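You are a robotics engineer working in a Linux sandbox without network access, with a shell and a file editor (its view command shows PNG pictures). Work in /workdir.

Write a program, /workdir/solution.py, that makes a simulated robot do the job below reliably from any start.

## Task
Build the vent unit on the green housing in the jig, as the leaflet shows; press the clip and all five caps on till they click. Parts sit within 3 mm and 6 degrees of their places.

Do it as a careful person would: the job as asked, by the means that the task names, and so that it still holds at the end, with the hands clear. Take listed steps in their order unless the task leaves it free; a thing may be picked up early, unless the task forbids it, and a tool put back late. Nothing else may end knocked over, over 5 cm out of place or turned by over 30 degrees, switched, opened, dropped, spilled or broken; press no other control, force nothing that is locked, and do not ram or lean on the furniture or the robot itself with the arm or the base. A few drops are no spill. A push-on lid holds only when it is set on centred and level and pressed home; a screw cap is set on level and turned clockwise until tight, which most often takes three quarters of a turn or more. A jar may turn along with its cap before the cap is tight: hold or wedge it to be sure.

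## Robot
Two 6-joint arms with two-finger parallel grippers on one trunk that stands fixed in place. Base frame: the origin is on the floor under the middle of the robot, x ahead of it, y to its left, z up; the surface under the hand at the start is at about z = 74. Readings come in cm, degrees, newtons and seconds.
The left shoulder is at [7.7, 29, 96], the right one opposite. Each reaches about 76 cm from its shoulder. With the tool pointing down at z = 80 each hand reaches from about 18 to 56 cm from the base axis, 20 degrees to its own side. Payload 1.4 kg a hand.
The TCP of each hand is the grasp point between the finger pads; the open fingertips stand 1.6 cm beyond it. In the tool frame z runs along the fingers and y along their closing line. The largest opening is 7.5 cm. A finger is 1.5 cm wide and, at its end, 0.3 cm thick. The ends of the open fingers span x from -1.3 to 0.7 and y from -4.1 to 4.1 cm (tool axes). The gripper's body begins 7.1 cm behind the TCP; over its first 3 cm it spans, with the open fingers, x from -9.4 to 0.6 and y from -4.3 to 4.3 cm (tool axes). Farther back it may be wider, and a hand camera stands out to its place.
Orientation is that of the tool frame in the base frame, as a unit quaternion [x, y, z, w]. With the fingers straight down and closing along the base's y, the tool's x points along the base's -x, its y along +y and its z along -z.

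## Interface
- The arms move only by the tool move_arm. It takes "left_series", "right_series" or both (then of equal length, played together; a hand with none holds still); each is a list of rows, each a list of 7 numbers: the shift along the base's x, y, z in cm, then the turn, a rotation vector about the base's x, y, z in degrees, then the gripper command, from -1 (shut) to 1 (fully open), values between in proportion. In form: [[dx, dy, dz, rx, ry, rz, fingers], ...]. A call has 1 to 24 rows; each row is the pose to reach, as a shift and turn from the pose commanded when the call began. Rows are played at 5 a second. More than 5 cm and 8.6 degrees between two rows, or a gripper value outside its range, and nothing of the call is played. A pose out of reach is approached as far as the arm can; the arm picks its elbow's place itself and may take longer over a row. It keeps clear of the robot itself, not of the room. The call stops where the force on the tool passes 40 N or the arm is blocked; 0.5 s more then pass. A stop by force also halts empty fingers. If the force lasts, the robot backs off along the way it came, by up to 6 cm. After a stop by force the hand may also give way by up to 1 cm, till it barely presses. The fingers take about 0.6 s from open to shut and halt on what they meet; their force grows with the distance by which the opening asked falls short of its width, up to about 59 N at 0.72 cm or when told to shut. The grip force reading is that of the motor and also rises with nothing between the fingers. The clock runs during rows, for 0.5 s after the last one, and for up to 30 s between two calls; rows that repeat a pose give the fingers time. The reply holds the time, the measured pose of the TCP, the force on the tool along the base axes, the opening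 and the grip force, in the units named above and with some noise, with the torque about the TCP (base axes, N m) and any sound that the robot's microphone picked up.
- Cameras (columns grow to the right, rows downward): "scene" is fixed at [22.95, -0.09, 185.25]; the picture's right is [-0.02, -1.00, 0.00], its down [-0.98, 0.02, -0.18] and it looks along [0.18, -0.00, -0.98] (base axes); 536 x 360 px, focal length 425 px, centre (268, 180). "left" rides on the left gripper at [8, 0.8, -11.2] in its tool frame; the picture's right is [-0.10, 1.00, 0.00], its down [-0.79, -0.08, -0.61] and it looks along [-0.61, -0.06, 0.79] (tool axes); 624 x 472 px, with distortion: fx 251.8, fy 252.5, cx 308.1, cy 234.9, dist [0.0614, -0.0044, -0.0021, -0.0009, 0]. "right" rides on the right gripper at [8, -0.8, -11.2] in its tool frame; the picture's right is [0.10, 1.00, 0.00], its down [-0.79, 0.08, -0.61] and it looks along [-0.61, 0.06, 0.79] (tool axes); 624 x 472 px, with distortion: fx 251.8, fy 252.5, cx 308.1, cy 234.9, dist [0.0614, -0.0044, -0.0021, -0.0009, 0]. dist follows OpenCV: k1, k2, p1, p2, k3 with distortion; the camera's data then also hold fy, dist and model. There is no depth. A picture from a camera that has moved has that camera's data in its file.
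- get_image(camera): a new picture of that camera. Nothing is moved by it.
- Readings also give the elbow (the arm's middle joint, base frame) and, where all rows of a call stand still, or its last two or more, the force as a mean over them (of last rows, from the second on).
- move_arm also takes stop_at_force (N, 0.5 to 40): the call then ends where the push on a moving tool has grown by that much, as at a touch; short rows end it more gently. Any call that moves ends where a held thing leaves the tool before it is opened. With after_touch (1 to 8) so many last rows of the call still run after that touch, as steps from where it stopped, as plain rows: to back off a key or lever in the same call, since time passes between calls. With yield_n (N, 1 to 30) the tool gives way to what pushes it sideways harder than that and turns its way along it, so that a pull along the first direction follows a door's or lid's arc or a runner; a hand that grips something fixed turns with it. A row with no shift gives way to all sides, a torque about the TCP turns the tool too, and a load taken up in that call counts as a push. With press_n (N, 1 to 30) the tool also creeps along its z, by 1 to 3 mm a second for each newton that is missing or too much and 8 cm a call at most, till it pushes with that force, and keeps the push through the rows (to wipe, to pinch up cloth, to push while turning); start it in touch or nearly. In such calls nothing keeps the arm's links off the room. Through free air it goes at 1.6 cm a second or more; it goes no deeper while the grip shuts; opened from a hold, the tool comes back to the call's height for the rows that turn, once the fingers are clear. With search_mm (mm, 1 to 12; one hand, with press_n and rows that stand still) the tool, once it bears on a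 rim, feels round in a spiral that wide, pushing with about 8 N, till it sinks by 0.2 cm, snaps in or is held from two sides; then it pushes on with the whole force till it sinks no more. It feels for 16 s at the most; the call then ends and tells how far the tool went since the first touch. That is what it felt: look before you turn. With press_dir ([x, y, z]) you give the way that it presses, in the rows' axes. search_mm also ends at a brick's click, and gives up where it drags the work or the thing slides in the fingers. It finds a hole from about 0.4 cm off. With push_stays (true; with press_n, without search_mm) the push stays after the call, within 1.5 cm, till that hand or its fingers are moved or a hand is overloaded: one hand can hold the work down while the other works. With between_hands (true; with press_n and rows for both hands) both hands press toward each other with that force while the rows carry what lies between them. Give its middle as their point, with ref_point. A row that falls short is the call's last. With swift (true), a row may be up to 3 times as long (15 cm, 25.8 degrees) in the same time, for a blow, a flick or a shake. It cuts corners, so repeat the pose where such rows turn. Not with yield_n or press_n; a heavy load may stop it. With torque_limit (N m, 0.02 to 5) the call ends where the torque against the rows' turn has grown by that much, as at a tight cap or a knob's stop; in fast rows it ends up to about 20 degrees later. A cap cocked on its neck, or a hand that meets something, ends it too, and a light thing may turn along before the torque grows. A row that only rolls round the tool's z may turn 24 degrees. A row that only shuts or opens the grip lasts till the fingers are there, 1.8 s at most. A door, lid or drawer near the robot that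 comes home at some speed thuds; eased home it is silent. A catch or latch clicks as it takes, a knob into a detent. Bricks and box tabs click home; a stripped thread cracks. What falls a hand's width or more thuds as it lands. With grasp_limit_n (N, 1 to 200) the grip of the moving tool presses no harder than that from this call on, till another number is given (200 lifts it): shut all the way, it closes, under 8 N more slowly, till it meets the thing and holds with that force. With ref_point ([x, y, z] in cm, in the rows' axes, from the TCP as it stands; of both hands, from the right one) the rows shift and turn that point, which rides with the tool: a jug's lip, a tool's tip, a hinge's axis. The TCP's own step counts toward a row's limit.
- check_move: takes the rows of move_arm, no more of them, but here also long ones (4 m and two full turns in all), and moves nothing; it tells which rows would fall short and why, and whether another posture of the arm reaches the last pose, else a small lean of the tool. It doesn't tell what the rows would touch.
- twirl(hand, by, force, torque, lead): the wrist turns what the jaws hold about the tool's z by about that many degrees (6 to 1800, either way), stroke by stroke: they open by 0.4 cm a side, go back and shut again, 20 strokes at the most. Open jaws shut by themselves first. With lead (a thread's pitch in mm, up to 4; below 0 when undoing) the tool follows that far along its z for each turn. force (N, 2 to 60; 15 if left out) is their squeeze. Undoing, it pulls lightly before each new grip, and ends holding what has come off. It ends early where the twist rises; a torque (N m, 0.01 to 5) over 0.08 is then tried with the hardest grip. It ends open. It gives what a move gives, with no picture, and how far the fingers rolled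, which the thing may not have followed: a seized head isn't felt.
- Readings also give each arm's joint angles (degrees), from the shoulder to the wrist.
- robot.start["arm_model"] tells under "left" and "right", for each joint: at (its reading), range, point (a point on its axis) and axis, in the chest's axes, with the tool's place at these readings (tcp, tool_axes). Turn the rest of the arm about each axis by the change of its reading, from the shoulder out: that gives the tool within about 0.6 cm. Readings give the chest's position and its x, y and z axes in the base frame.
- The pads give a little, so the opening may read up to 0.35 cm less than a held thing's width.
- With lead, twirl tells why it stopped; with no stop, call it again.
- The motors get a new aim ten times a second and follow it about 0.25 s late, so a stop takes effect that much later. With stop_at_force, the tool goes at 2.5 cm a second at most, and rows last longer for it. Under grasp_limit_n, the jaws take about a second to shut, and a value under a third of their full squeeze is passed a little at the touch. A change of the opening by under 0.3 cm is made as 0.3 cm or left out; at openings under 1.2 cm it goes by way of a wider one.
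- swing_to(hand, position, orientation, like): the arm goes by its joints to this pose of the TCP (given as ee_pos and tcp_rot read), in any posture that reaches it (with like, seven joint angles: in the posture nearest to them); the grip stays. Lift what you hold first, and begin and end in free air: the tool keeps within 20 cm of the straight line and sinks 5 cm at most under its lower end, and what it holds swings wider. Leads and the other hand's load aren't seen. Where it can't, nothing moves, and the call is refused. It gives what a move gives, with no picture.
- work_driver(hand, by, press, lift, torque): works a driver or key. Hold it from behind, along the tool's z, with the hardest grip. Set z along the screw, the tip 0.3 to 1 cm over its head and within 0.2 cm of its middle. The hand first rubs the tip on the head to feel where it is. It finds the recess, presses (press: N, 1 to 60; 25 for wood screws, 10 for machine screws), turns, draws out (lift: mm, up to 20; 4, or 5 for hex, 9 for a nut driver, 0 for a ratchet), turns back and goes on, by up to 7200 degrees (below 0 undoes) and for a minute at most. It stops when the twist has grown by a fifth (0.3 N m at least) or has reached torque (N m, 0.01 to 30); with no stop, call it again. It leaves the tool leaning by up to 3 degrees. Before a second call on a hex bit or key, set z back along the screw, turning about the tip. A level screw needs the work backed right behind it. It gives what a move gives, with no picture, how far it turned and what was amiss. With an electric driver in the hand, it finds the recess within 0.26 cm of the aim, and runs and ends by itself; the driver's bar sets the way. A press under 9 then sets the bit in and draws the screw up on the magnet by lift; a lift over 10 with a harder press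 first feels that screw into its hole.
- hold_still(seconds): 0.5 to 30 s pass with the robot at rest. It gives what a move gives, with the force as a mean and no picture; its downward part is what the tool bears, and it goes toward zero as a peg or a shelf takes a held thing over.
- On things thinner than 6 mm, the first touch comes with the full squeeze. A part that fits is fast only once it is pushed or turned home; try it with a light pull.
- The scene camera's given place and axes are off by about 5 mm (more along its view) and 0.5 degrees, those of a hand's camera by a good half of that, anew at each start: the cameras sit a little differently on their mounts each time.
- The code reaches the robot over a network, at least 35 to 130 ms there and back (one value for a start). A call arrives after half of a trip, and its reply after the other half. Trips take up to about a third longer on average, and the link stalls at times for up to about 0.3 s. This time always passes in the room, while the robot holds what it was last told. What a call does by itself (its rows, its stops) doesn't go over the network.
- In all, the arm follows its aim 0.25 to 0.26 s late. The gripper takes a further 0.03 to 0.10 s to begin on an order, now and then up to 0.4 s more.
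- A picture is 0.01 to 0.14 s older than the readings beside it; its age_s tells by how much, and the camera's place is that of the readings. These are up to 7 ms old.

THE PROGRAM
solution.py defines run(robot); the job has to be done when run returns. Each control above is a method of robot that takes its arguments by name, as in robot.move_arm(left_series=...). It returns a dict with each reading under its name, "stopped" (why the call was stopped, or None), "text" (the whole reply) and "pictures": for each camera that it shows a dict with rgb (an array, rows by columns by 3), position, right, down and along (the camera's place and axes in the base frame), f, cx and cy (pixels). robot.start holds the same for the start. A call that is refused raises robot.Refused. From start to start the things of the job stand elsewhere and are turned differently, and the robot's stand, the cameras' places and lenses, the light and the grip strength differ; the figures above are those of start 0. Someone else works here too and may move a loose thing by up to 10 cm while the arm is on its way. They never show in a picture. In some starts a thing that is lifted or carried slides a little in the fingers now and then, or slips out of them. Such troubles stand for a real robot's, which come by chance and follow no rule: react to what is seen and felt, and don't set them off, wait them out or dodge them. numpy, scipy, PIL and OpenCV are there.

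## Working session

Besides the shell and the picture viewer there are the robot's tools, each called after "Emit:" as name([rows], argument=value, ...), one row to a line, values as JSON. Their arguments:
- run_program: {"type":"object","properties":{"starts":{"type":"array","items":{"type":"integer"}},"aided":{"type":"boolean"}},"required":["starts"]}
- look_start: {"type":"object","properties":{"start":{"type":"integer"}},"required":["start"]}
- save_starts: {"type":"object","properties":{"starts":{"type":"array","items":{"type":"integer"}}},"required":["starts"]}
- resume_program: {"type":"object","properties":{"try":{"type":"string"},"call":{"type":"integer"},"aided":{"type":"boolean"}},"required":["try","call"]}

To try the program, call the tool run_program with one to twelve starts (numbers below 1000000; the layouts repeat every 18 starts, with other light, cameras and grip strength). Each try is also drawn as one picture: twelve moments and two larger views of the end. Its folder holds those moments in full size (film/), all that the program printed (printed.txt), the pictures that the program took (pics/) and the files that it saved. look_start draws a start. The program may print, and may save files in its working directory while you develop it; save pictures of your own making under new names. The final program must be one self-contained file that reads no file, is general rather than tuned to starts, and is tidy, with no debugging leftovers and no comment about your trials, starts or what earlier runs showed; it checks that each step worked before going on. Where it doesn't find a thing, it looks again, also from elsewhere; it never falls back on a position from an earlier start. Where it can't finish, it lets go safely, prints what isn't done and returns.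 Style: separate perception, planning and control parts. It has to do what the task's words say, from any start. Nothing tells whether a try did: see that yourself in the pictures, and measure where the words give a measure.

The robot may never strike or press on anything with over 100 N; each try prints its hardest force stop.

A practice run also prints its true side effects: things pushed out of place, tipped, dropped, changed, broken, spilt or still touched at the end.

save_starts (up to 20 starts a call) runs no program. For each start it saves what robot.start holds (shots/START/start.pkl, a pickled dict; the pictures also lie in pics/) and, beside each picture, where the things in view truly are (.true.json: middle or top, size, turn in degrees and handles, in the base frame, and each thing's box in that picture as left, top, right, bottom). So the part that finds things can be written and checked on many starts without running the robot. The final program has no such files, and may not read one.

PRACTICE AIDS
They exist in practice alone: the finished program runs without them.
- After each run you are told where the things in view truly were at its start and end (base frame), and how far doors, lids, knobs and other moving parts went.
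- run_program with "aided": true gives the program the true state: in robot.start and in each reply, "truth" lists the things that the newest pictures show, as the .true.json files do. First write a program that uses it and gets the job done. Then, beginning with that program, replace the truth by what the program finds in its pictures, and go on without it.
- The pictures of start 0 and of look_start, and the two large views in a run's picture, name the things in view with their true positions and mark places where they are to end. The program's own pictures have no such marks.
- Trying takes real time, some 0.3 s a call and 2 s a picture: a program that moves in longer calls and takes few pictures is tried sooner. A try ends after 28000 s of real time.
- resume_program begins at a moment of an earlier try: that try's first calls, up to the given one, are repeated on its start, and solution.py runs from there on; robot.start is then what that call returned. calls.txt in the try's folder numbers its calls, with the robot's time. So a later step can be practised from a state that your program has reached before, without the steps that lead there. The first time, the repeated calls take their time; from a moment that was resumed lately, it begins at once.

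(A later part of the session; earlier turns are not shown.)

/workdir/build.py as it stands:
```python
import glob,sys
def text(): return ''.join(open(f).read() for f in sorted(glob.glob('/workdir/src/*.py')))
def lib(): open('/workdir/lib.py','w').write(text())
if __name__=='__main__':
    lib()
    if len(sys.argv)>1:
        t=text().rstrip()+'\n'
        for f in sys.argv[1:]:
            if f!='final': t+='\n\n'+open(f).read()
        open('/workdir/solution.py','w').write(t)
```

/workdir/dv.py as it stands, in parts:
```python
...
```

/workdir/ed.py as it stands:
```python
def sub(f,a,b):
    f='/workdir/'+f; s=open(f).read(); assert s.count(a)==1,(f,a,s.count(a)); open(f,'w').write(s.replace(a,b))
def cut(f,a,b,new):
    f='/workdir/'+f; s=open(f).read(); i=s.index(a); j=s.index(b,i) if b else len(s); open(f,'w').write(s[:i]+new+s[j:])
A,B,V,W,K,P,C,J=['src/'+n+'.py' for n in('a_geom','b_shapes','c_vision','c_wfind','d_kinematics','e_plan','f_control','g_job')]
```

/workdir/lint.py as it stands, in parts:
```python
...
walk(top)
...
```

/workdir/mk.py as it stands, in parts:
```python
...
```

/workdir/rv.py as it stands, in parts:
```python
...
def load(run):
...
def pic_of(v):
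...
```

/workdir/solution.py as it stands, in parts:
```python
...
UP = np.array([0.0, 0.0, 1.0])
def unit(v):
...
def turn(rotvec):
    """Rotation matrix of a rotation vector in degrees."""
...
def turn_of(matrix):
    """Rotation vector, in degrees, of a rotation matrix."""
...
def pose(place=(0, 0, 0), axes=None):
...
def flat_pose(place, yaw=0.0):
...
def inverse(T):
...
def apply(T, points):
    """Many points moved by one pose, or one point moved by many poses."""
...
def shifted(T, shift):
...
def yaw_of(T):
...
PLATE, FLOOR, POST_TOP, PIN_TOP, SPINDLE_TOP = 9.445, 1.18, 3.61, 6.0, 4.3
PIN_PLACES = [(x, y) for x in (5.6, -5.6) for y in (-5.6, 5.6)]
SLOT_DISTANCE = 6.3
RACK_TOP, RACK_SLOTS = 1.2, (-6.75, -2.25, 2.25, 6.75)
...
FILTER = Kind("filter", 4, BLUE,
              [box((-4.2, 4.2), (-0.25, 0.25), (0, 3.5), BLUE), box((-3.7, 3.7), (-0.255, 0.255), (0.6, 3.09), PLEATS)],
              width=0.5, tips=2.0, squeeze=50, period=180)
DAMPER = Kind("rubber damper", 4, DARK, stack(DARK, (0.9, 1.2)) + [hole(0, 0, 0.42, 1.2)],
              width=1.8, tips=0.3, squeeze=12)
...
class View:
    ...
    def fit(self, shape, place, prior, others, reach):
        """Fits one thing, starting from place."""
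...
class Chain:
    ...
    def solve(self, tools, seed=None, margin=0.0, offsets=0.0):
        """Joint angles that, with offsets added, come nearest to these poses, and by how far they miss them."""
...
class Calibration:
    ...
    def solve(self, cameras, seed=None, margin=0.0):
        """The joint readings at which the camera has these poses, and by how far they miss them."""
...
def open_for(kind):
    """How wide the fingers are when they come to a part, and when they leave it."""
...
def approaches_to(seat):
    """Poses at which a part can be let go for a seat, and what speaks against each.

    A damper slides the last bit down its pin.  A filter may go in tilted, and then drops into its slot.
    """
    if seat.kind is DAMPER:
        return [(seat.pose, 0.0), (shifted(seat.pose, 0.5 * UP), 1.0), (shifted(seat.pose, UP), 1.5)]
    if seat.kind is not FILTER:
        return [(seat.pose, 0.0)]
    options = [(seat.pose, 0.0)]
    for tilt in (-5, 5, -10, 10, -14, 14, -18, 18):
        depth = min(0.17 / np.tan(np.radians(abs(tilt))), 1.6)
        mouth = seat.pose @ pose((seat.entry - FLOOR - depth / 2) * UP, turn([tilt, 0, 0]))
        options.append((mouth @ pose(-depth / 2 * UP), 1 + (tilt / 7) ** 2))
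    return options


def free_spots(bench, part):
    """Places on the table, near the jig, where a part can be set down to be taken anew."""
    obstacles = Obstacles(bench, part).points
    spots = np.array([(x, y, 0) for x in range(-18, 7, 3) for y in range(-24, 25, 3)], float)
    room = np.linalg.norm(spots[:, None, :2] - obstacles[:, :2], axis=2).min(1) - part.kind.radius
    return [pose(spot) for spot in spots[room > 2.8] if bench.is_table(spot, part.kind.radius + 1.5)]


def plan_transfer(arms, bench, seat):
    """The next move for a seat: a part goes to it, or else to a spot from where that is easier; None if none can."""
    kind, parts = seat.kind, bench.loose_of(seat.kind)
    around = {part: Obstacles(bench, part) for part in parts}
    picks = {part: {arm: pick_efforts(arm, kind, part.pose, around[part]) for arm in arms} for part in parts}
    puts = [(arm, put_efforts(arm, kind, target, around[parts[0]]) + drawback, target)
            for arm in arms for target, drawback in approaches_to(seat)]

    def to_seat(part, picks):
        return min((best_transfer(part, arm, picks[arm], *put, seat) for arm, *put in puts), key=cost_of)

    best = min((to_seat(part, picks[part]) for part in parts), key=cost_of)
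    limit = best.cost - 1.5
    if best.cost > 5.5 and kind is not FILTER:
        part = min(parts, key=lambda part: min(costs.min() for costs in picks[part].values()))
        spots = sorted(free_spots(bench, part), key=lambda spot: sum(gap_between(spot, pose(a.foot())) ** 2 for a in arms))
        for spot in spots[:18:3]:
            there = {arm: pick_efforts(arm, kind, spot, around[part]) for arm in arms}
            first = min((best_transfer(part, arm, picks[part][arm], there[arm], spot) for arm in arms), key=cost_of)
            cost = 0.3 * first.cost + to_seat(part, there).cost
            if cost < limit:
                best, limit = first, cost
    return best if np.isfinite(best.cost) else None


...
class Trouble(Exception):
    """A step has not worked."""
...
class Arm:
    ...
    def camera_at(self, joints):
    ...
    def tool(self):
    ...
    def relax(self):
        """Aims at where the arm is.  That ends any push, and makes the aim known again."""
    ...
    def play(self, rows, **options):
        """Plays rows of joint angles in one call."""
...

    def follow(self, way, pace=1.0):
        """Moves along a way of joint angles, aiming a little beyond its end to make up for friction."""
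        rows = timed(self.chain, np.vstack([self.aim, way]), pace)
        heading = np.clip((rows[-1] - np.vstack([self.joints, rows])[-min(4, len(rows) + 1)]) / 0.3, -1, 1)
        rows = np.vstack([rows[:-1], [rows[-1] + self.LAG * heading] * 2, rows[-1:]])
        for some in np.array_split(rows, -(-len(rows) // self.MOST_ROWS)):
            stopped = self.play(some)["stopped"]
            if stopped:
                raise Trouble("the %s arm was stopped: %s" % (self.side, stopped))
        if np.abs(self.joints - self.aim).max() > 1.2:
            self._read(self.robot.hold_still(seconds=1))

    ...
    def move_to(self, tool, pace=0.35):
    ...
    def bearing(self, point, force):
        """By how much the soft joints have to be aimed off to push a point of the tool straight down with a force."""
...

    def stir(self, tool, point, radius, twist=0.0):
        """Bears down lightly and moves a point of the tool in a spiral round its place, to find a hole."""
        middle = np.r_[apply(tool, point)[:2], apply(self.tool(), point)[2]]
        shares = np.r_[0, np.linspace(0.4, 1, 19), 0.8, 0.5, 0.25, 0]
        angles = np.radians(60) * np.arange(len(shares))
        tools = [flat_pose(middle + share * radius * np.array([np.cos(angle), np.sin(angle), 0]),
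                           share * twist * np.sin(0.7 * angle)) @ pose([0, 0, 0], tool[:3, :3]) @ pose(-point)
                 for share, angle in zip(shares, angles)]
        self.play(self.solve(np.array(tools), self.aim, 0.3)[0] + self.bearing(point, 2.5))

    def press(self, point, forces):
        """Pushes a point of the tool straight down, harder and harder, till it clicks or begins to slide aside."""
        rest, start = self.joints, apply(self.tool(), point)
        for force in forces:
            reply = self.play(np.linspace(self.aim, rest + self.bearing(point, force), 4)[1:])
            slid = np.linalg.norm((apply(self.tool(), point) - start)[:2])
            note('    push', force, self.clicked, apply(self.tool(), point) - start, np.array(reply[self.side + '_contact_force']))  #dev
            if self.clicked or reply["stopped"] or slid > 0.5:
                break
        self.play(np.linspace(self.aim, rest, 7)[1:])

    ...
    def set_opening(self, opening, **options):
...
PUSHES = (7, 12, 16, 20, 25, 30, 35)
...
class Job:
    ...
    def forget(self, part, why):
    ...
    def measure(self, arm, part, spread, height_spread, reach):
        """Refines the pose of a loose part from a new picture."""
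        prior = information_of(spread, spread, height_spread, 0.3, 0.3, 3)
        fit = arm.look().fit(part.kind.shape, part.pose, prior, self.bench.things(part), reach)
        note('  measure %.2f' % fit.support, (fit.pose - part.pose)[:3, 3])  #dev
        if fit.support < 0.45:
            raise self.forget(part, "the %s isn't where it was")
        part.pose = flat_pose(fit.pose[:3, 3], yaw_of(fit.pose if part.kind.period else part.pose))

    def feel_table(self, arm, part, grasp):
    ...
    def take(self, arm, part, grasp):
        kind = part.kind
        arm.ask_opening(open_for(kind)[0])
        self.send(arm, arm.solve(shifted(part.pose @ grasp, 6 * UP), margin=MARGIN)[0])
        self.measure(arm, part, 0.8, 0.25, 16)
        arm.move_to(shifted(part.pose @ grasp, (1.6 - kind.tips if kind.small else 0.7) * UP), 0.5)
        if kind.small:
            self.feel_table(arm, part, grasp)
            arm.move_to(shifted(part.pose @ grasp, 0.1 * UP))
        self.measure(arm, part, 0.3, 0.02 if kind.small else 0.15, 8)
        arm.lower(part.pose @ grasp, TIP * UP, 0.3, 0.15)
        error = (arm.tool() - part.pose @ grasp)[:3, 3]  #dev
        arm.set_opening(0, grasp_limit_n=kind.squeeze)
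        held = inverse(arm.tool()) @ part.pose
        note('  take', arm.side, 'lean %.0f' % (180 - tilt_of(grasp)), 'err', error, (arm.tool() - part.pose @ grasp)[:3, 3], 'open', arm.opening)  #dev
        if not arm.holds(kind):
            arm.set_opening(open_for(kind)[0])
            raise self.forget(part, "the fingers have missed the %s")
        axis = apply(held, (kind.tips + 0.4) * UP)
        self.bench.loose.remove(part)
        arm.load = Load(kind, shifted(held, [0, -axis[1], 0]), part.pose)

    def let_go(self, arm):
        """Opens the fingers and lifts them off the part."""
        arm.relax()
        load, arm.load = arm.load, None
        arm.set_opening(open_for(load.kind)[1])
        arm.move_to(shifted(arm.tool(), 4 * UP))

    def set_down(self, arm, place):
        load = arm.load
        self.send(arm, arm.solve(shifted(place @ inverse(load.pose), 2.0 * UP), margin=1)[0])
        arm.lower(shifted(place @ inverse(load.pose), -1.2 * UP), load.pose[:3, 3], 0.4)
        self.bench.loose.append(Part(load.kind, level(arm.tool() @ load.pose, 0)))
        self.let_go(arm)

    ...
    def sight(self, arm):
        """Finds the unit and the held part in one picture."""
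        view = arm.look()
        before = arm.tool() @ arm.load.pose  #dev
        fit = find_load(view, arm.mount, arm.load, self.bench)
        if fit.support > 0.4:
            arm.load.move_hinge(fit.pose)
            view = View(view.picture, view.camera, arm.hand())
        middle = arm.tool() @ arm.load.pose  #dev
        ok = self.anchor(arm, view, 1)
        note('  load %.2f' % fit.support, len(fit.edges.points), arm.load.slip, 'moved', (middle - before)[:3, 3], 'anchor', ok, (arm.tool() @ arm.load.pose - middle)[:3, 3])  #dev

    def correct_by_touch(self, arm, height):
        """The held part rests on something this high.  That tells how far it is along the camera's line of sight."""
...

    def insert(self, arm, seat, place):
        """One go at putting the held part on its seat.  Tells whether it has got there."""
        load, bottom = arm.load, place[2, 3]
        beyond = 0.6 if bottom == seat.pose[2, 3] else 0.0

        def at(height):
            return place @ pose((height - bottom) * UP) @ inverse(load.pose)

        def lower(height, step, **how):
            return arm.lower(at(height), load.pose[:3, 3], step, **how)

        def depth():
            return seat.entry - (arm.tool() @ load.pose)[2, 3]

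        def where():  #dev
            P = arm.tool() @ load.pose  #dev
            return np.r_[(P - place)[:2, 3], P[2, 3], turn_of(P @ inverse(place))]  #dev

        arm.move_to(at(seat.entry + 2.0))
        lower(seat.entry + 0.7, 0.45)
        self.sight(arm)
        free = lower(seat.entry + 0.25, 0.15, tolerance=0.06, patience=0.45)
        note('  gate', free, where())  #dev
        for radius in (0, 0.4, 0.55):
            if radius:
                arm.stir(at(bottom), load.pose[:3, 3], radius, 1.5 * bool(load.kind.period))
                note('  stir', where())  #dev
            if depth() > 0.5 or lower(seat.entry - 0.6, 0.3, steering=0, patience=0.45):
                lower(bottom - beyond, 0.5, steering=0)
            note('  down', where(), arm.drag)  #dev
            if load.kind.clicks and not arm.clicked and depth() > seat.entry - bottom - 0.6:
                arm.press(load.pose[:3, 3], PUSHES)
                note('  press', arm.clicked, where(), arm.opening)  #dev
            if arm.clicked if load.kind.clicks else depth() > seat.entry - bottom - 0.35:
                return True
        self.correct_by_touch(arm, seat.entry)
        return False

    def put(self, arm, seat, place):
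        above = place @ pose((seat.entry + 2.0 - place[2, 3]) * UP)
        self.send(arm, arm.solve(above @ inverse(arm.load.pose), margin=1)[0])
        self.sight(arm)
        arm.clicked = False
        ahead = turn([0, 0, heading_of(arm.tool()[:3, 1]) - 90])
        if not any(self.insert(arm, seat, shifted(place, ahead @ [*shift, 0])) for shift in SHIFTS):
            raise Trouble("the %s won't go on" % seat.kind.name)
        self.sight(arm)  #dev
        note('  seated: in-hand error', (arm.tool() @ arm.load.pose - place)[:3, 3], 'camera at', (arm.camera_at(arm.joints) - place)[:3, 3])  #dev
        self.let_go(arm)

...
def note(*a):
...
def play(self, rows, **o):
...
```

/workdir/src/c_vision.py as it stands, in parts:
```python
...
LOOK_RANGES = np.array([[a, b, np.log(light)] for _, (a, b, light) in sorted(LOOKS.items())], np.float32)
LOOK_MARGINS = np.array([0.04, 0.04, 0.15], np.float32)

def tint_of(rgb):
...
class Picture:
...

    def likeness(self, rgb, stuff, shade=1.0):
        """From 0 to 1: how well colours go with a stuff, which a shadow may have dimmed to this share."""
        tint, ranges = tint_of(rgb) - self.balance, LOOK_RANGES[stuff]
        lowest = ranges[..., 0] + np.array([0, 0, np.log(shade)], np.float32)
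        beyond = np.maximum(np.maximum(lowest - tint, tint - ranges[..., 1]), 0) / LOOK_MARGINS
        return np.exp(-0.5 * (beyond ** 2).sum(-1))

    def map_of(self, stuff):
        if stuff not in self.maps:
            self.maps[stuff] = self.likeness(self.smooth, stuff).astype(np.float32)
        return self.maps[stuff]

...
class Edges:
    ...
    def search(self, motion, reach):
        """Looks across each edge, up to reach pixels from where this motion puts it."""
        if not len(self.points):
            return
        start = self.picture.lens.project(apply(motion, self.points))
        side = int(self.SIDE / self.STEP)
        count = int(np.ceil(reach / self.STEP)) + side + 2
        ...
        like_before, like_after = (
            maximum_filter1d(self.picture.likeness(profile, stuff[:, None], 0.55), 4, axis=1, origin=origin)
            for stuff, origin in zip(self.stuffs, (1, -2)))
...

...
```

```bash
cd /workdir && sed -i 's/f=max(fs,key=lambda f:f\[.support.\]); D2=dict(D,fits=\[f\])/f=max(fs,key=lambda f:f["support"]); D2=dict(D,fits=[dict(f,support=1)])/' t26.py && python3 t26.py 021_start22:37,38,99,41,42,43,69,18; python3 - <<'EOF'
from rv import *
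D=load('021_start22'); v=D['views'][37]; p=pic_of(v); f=[f for f in D['fits'] if f['n']==38 and f['name']=='spindle clip'][0]; c=f['uv'].mean(0).astype(int); print(c,p.balance)
for r in range(c[1]-14,c[1]+22,2): print(r,p.rgb[r,c[0]],tint_of(p.rgb[r,c[0]])-p.balance)
EOF
```

```text
[314 214] [0.   0.01 4.74]
200 [102.  89.  18.] [ 0.13 -1.45 -0.21]
202 [100.  87.  15.] [ 0.13 -1.57 -0.23]
204 [102.  92.  16.] [ 0.1  -1.57 -0.18]
206 [105.  93.  17.] [ 0.11 -1.54 -0.17]
208 [109.  93.  18.] [ 0.15 -1.49 -0.17]
210 [110.  94.  21.] [ 0.15 -1.37 -0.16]
212 [104.  90.  23.] [ 0.14 -1.25 -0.2 ]
214 [93. 81. 35.] [ 0.13 -0.78 -0.3 ]
216 [73. 64. 39.] [ 0.12 -0.46 -0.52]
218 [71. 64. 45.] [ 0.1  -0.33 -0.52]
220 [71. 64. 45.] [ 0.1  -0.33 -0.52]
222 [70. 62. 43.] [ 0.11 -0.34 -0.55]
224 [68. 66. 56.] [ 0.03 -0.16 -0.49]
226 [ 96. 107. 116.] [-0.11  0.07 -0.03]
228 [ 98. 117. 135.] [-0.17  0.13  0.05]
230 [ 98. 117. 137.] [-0.17  0.15  0.05]
232 [ 94. 115. 135.] [-0.2   0.15  0.04]
234 [ 93. 113. 133.] [-0.19  0.15  0.02]
```

View /workdir/v/m.png

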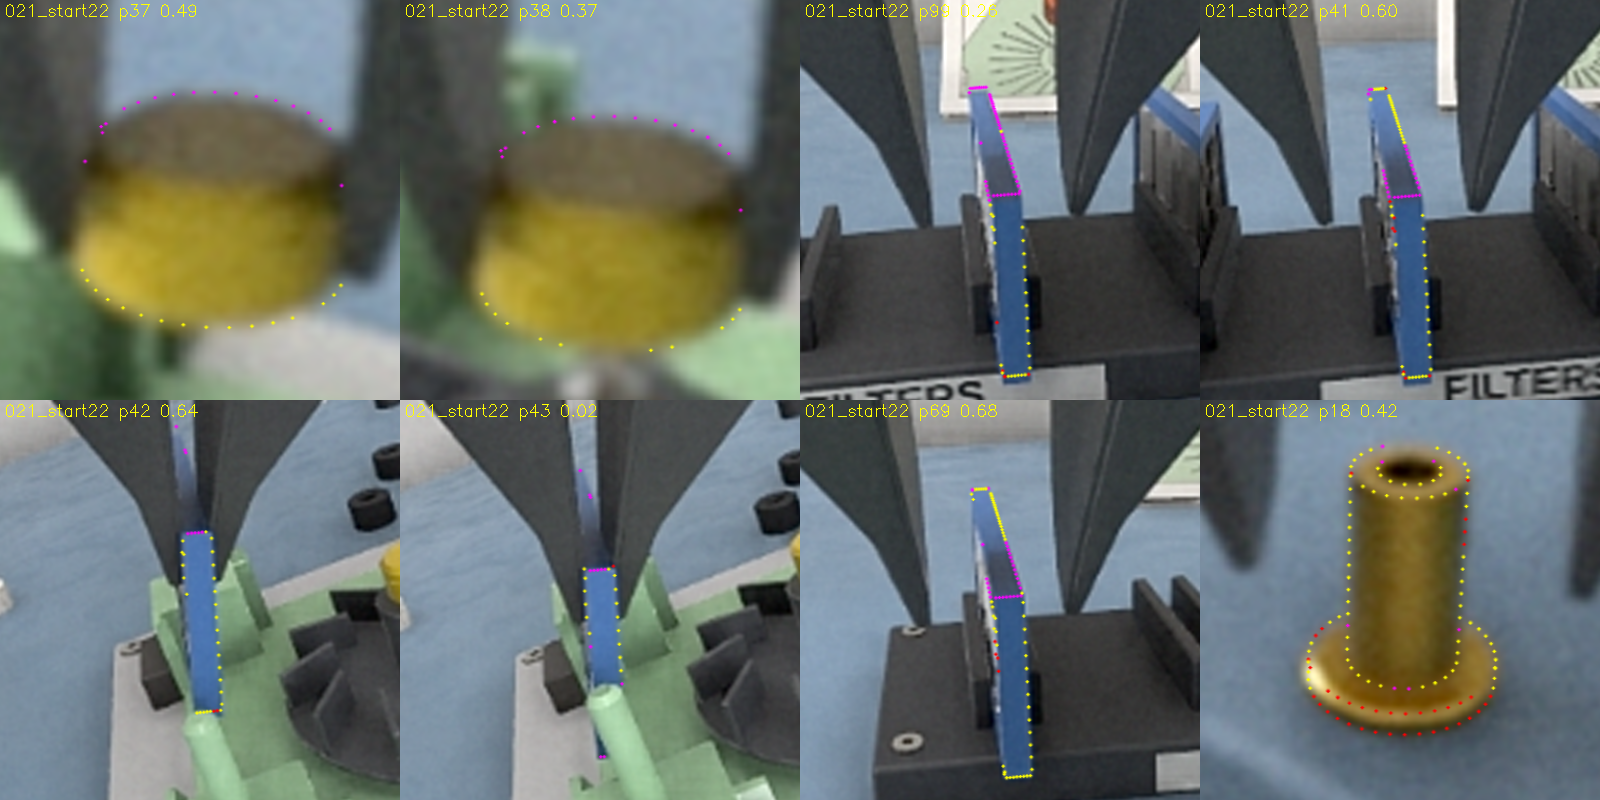

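```bash
cd /workdir && python3 - <<'EOF'
from ed import *
cut(V,'    def likeness(self','    def map_of','''    def likeness(self, rgb, stuff, looks=LOOK_RANGES):
        """From 0 to 1: how well colours go with a stuff."""
        tint, ranges = tint_of(rgb) - self.balance, looks[stuff]
        beyond = np.maximum(np.maximum(ranges[..., 0] - tint, tint - ranges[..., 1]), 0) / LOOK_MARGINS
        return np.exp(-0.5 * (beyond ** 2).sum(-1))

    def loose_likeness(self, rgb, stuff):
        return np.maximum(self.likeness(rgb, stuff), 0.4 * self.likeness(rgb, stuff, DULL_RANGES))

''')
sub(V,'self.picture.likeness(profile, stuff[:, None], 0.55)','self.picture.loose_likeness(profile, stuff[:, None])')
sub(V,'LOOK_MARGINS = ','''# In a shadow, or seen at a slant, things are darker and greyer.
DULL_RANGES = np.sort(np.dstack([LOOK_RANGES, LOOK_RANGES * [[0.35], [0.35], [1]] - [[0], [0], [0.9]]]))[..., ::3]
LOOK_MARGINS = ''')
EOF
python3 t27.py 021_start18 021_start22 019 > v/after.txt; paste -d'\n' v/before.txt v/after.txt | cut -c1-260
```

```text
18 load brass bush 0.86/0.81 0.89/0.82 0.84/0.87
18 load brass bush 0.83/0.81 0.89/0.82 0.89/0.93
18 load fan wheel 0.94/0.97 0.90/0.97 0.80/0.81
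18 load fan wheel 0.94/0.97 0.90/0.97 0.80/0.81
18 measure brass bush 0.98/0.99 0.85/0.89
18 measure brass bush 0.98/0.99 0.85/0.93
18 measure fan wheel 0.88/0.93 0.93/0.86
18 measure fan wheel 0.88/0.93 0.93/0.86
18 measure spindle clip 0.99/1.00 0.00/0.00 0.93/0.96 0.00/0.00 0.95/0.98 0.00/0.00 0.86/0.91 0.00/0.00 0.93/0.96 0.00/0.00 0.96/0.98 0.00/0.00 0.99/1.00 0.00/0.00 0.95/0.96 0.00/0.00
18 measure spindle clip 0.99/1.00 0.00/0.00 0.93/0.96 0.00/0.00 0.95/0.98 0.00/0.00 0.86/0.91 0.00/0.00 0.93/0.96 0.00/0.00 0.96/0.98 0.00/0.00 0.99/1.00 0.00/0.00 0.95/0.96 0.00/0.00
22 load brass bush 0.90/0.76 0.92/0.80 0.60/0.75
22 load brass bush 0.91/0.77 0.92/0.82 0.60/0.76
22 load fan wheel 0.85/0.90 0.84/0.87 0.72/0.73
22 load fan wheel 0.85/0.90 0.86/0.87 0.72/0.73
22 load filter 0.63/0.78 0.00/0.57 0.48/0.78 0.02/0.56 0.00/0.62 0.65/0.56 0.76/0.68 0.46/0.41 0.00/0.45 0.63/0.52 0.00/0.38 0.29/0.79
22 load filter 0.77/0.95 0.26/0.86 0.85/1.00 0.94/1.00 0.81/0.95 0.66/0.75 0.83/0.91 0.31/0.87 0.63/0.95 0.79/0.63 0.71/0.83 0.76/0.71
22 load spindle clip 0.49/0.53 0.34/0.38 0.25/0.45
22 load spindle clip 0.98/1.00 0.59/0.83 0.61/0.73
22 measure brass bush 0.88/0.85 0.84/0.85 0.90/0.84 0.81/0.85 0.86/0.88 0.58/0.81
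22 measure brass bush 0.88/0.86 0.84/0.88 0.90/0.87 0.73/0.88 0.86/0.89 0.58/0.84
22 measure fan wheel 0.72/0.85 0.66/0.67
22 measure fan wheel 0.72/0.85 0.66/0.67
22 measure filter 0.86/0.90 0.61/0.57 0.99/0.99 0.68/0.63 0.86/0.90 0.26/0.33 0.91/0.92 0.17/0.30 0.90/0.90 0.25/0.30 0.86/0.92 0.22/0.35 0.92/0.93 0.16/0.30 0.86/0.91 0.26/0.28
22 measure filter 0.91/0.94 0.86/0.83 0.99/0.99 0.95/0.96 0.91/0.94 0.45/0.66 0.92/0.94 0.22/0.70 0.90/0.90 0.33/0.68 0.93/0.95 0.33/0.71 0.93/0.94 0.22/0.62 0.92/0.94 0.39/0.68
22 measure spindle clip 0.76/0.85 0.92/0.96
22 measure spindle clip 0.76/0.85 0.92/0.96
19 load corner cap 0.84/0.90 0.92/0.97 0.90/0.94 0.78/0.90 0.80/0.91 0.79/0.91 0.89/0.94 0.92/0.97 0.93/0.97 0.89/0.90 0.87/0.92 0.28/0.25 0.77/0.91 0.76/0.90
19 load corner cap 0.91/0.97 0.98/1.00 0.90/0.94 0.78/0.90 0.80/0.91 0.80/0.91 0.88/0.90 0.85/0.94 0.93/0.97 0.88/0.90 0.89/0.95 0.64/0.33 0.83/0.92 0.72/0.88
19 load cover 0.97/0.94 0.97/0.93 0.93/0.93
19 load cover 0.97/0.94 0.97/0.93 0.93/0.93
19 load dust cap 0.86/0.93 0.83/0.92 0.76/0.88
19 load dust cap 0.86/0.93 0.88/0.95 0.93/0.96
19 load filter 0.85/0.89 0.85/0.89 0.81/0.93 0.99/0.95 0.97/0.93 0.77/0.74
19 load filter 0.97/0.98 0.97/0.98 0.97/1.00 0.99/0.97 0.97/0.93 0.89/0.79
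19 load rubber damper 0.98/0.60 0.91/0.63 0.59/0.61 0.89/0.77 0.98/0.89 0.91/0.83 0.98/0.84 0.91/0.80 0.77/0.91 0.90/0.96 0.68/0.83 0.58/0.62 0.68/0.74 0.59/0.66 0.93/0.80 0.77/0.67
19 load rubber damper 0.98/0.60 0.91/0.63 0.63/0.63 0.94/0.78 0.98/0.89 0.98/0.84 0.98/0.84 0.91/0.80 0.89/0.96 0.90/0.96 0.68/0.83 0.58/0.62 0.59/0.73 0.60/0.67 0.98/0.82 0.77/0.67
19 measure corner cap 0.99/0.97 0.99/1.00 0.91/0.95 0.87/0.89 0.92/0.95 0.91/0.95 0.95/0.98 0.81/0.85 0.92/0.95 0.86/0.89
19 measure corner cap 0.99/0.97 0.99/1.00 0.91/0.95 0.87/0.89 0.92/0.95 0.91/0.95 0.95/0.98 0.81/0.85 0.89/0.93 0.81/0.85
19 measure cover 1.00/0.99 1.00/0.99
19 measure cover 1.00/0.99 1.00/0.99
19 measure dust cap 0.97/0.95 0.73/0.85
19 measure dust cap 0.97/0.97 0.82/0.90
19 measure filter 0.90/0.92 0.98/0.96 0.97/0.98 0.86/0.89
19 measure filter 0.92/0.93 0.98/0.96 0.98/0.99 0.86/0.89
19 measure rubber damper 0.99/0.92 0.99/0.92 0.99/0.91 0.99/0.88 0.99/0.94 0.99/0.79 0.99/0.94 0.99/0.81
19 measure rubber damper 0.99/0.92 0.99/0.92 0.99/0.91 0.99/0.88 0.99/0.94 0.99/0.79 0.99/0.94 0.99/0.81
```

```bash
cd /workdir && cat > e4.py <<'EOF'
from ed import *
cut(C,'    def stir(self','    def press','''    def rub(self, tools, point):
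        """Bears down lightly with a point of the tool and moves along these poses, at the height where it rests."""
        def resting(tools):
            height = apply(self.tool(), point)[2]
            return self.solve(np.array([shifted(T, (height - apply(T, point)[2]) * UP) for T in tools]), self.joints, 0.3)[0]

        self.play_all(resting(tools) + self.bearing(point, 2.5))
        self.play(np.linspace(self.aim, resting(tools[-1:])[0], 3)[1:])

''')
sub(C,'''        rows = np.vstack([rows[:-1], [rows[-1] + self.LAG * heading] * 2, rows[-1:]])
        for some in np.array_split(rows, -(-len(rows) // self.MOST_ROWS)):
            stopped = self.play(some)["stopped"]
            if stopped:
                raise Trouble("the %s arm was stopped: %s" % (self.side, stopped))
''','''        self.play_all(np.vstack([rows[:-1], [rows[-1] + self.LAG * heading] * 2, rows[-1:]]))
''')
sub(C,'''    def follow(self''','''    def play_all(self, rows):
        for some in np.array_split(rows, -(-len(rows) // self.MOST_ROWS)):
            stopped = self.play(some)["stopped"]
            if stopped:
                raise Trouble("the %s arm was stopped: %s" % (self.side, stopped))

    def follow(self''')
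sub(C,'or slid > 0.5:','or slid > 0.4 + 0.03 * force:')
cut(P,'    options = [(seat.pose, 0.0)]\n','def free_spots','''    options = [(seat.pose, 0.0)]
    for tilt in (6, 10, 14, 18, 22, 26):
        sine, cosine = np.sin(np.radians(tilt)), np.cos(np.radians(tilt))
        depth = min((SLOT_WIDTH * cosine - FILTER.width * (1 - sine ** 2 / 2)) / sine, 1.6)
        options.append((seat.pose @ pose((seat.entry - FLOOR - depth) * UP, turn([tilt, 0, 0])), 1 + (tilt / 8) ** 2))
    return options


def spiral(radius, twist):
    """Small moves of a part round its place, by which it finds its pins."""
    shares = np.r_[0, np.linspace(0.4, 1, 19), 0.8, 0.5, 0.25, 0]
    angles = np.radians(60) * np.arange(len(shares))
    return [flat_pose(share * radius * np.array([np.cos(angle), np.sin(angle), 0]), share * twist * np.sin(0.7 * angle))
            for share, angle in zip(shares, angles)]


def slot_strokes(end):
    """Moves of a filter whose one end (1 or -1) is dipped into its slot.

    That end is wiggled in and drawn to the slot's back, where the other end fits; then the filter is levelled.
    """
    moves = []
    for k in range(44):
        along = np.interp(k, (15, 28, 39, 43), (-0.25, 0.9, 0.9, 0))
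        dip = np.interp(k, (31, 39), (4, 0))
        across = np.interp(k, (0, 14, 18, 39, 43), (0.25, 0.5, 0.35, 0.35, 0)) * np.sin(k * np.pi / 4)
        twist = np.interp(k, (15, 20, 39, 43), (0, 2, 2, 0)) * np.sin(k * np.pi / 3)
        moves.append(pose([end * along, across, 0], turn([0, end * dip, twist])))
    return moves


def searches_for(kind, toward_camera):
    """How a part is first held over its place, and the moves by which it then finds its way in."""
    if kind is FILTER:
        strokes = slot_strokes(np.sign(toward_camera[0]))
        return strokes[0], [strokes, spiral(0.7, 1.5)]
    return np.eye(4), [spiral(radius, 1.5 * bool(kind.period)) for radius in (0.45, 0.7)]


def swung(tool, shift):
    """The tool turned about the wrist, so that the fingertips move aside by about this much."""
    axes = turn(np.degrees(np.cross(tool[:3, 2], shift) / 20)) @ tool[:3, :3]
    return pose(apply(tool, -20 * UP), axes) @ pose(20 * UP)


''')
sub(B,'SLOT_DISTANCE = 6.3','SLOT_DISTANCE, SLOT_WIDTH = 6.3, 0.74')
cut(J,'    def insert(self','    def put(self','''    def insert(self, arm, seat, place):
        """One go at putting the held part on its seat.  Tells whether it has got there."""
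        load, bottom = arm.load, place[2, 3]
        first, searches = searches_for(load.kind, apply(inverse(place), arm.camera_at(arm.joints)[:3, 3]))
        mouth = seat.entry + load.kind.radius * abs(first[2, 0])

        def at(height, move=first):
            return shifted(place, (height - bottom) * UP) @ move @ inverse(load.pose)

        def lower(height, step, **how):
            return arm.lower(at(height), load.pose[:3, 3], step, **how)

        def above():
            return (arm.tool() @ load.pose)[2, 3] - bottom

        def where():  #dev
            P = arm.tool() @ load.pose  #dev
            return np.r_[(P - place)[:2, 3], P[2, 3], turn_of(P @ inverse(place))]  #dev

        arm.move_to(at(seat.entry + 2.0))
        lower(mouth + 0.7, 0.45)
        self.sight(arm)
        free = lower(mouth + 0.25, 0.15, tolerance=0.06, patience=0.45)
        note('  gate', free, where())  #dev
        for moves in [None] + searches:
            if moves:
                arm.rub([at(bottom, move) for move in moves], load.pose[:3, 3])
                note('  stir', where())  #dev
            if lower(seat.entry - 0.7, 0.3, steering=0, patience=0.45):
                lower(bottom - (0 if load.kind is DAMPER else 0.6), 0.5, steering=0)
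            note('  down', where(), arm.drag)  #dev
            if load.kind.clicks and not arm.clicked and above() < 0.6:
                arm.press(load.pose[:3, 3], PUSHES)
                note('  press', arm.clicked, where(), arm.opening)  #dev
            if arm.clicked if load.kind.clicks else above() < 0.35 and (moves or load.kind is not FILTER):
                return True
        self.correct_by_touch(arm, seat.entry)
        return False

''')
sub(J,'''        if fit.support < 0.45:
            raise self.forget(part, "the %s isn't where it was")
        part.pose = flat_pose(fit.pose[:3, 3], yaw_of(fit.pose if part.kind.period else part.pose))
''','''        if fit.score > 0.55:
            part.pose = flat_pose(fit.pose[:3, 3], yaw_of(fit.pose if part.kind.period else part.pose))
        return fit.score > 0.55
''')
sub(J,"note('  measure %.2f' % fit.support,","note('  measure %.2f/%.2f' % (fit.support, fit.score),")
sub(J,"note('  load %.2f' % fit.support,","note('  load %.2f/%.2f' % (fit.support, fit.score),")
sub(J,'''Refines the pose of a loose part from a new picture."""''','''Refines the pose of a loose part from a new picture.  Tells whether it is to be seen."""''')
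sub(J,'''        self.measure(arm, part, 0.8, 0.25, 16)
''','''        if not self.measure(arm, part, 0.8, 0.25, 16):
            raise self.forget(part, "the %s isn't where it was")
''')
sub(J,'        if fit.support > 0.4:\n','        if fit.score > 0.5:\n')
cut(J,'    def let_go','    def set_down','''    def let_go(self, arm):
        """Opens the fingers and lifts them off the part.  A filter that leans is first pushed upright."""
        arm.relax()
        load, arm.load = arm.load, None
        arm.set_opening(open_for(load.kind)[1])
        leaning = (arm.tool() @ load.pose)[:3, 2] * [1, 1, 0]
        if load.kind is FILTER and np.linalg.norm(leaning) > 0.08:
            arm.move_to(swung(arm.tool(), -0.6 * unit(leaning) - 1.7 * leaning), 0.15)
        arm.move_to(shifted(arm.tool(), 4 * UP))

''')
EOF
python3 e4.py && python3 build.py && python3 t14.py 0 7 12 17 4 | sed 's/dam.*//' && python3 mk.py 021_start22 3 && python3 lint.py solution.py | grep -v "unused local"
```

```text
0 busL14/3 wheR32/6 cliL42/8> cliL14/4 filL21/9t10 filL21/5 filL21/4 filL21/5 
7 busL14/3 wheR37/6 cliR14/2> cliL14/3 filL21/8t10 filL21/4 filL21/4 filL21/5 
12 busR21/4 wheR21/4 cliL37/7 filL32/10t10 filL32/6 filL21/4 filL21/5 
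17 busR14/2> busL7/2 wheR14/2> wheL14/3 cliR0/1> cliL7/3 filL21/7t6 filL21/4 filL21/4 filL27/6 
4 busL32/5 wheR32/6 cliR32/6 filL37/15t18 filL42/9 filL32/6 filL32/7 
resume 021_start22 call 190
unused ['__getattr__', 'os', 'TIP_FRONT']
long [986, 1243, 1485, 1496, 1610, 1671, 1708, 1769, 1791, 1829, 1841, 1848, 1849, 1858, 1862, 1870, 1878, 1879, 1880, 1885, 1888, 1898]
```

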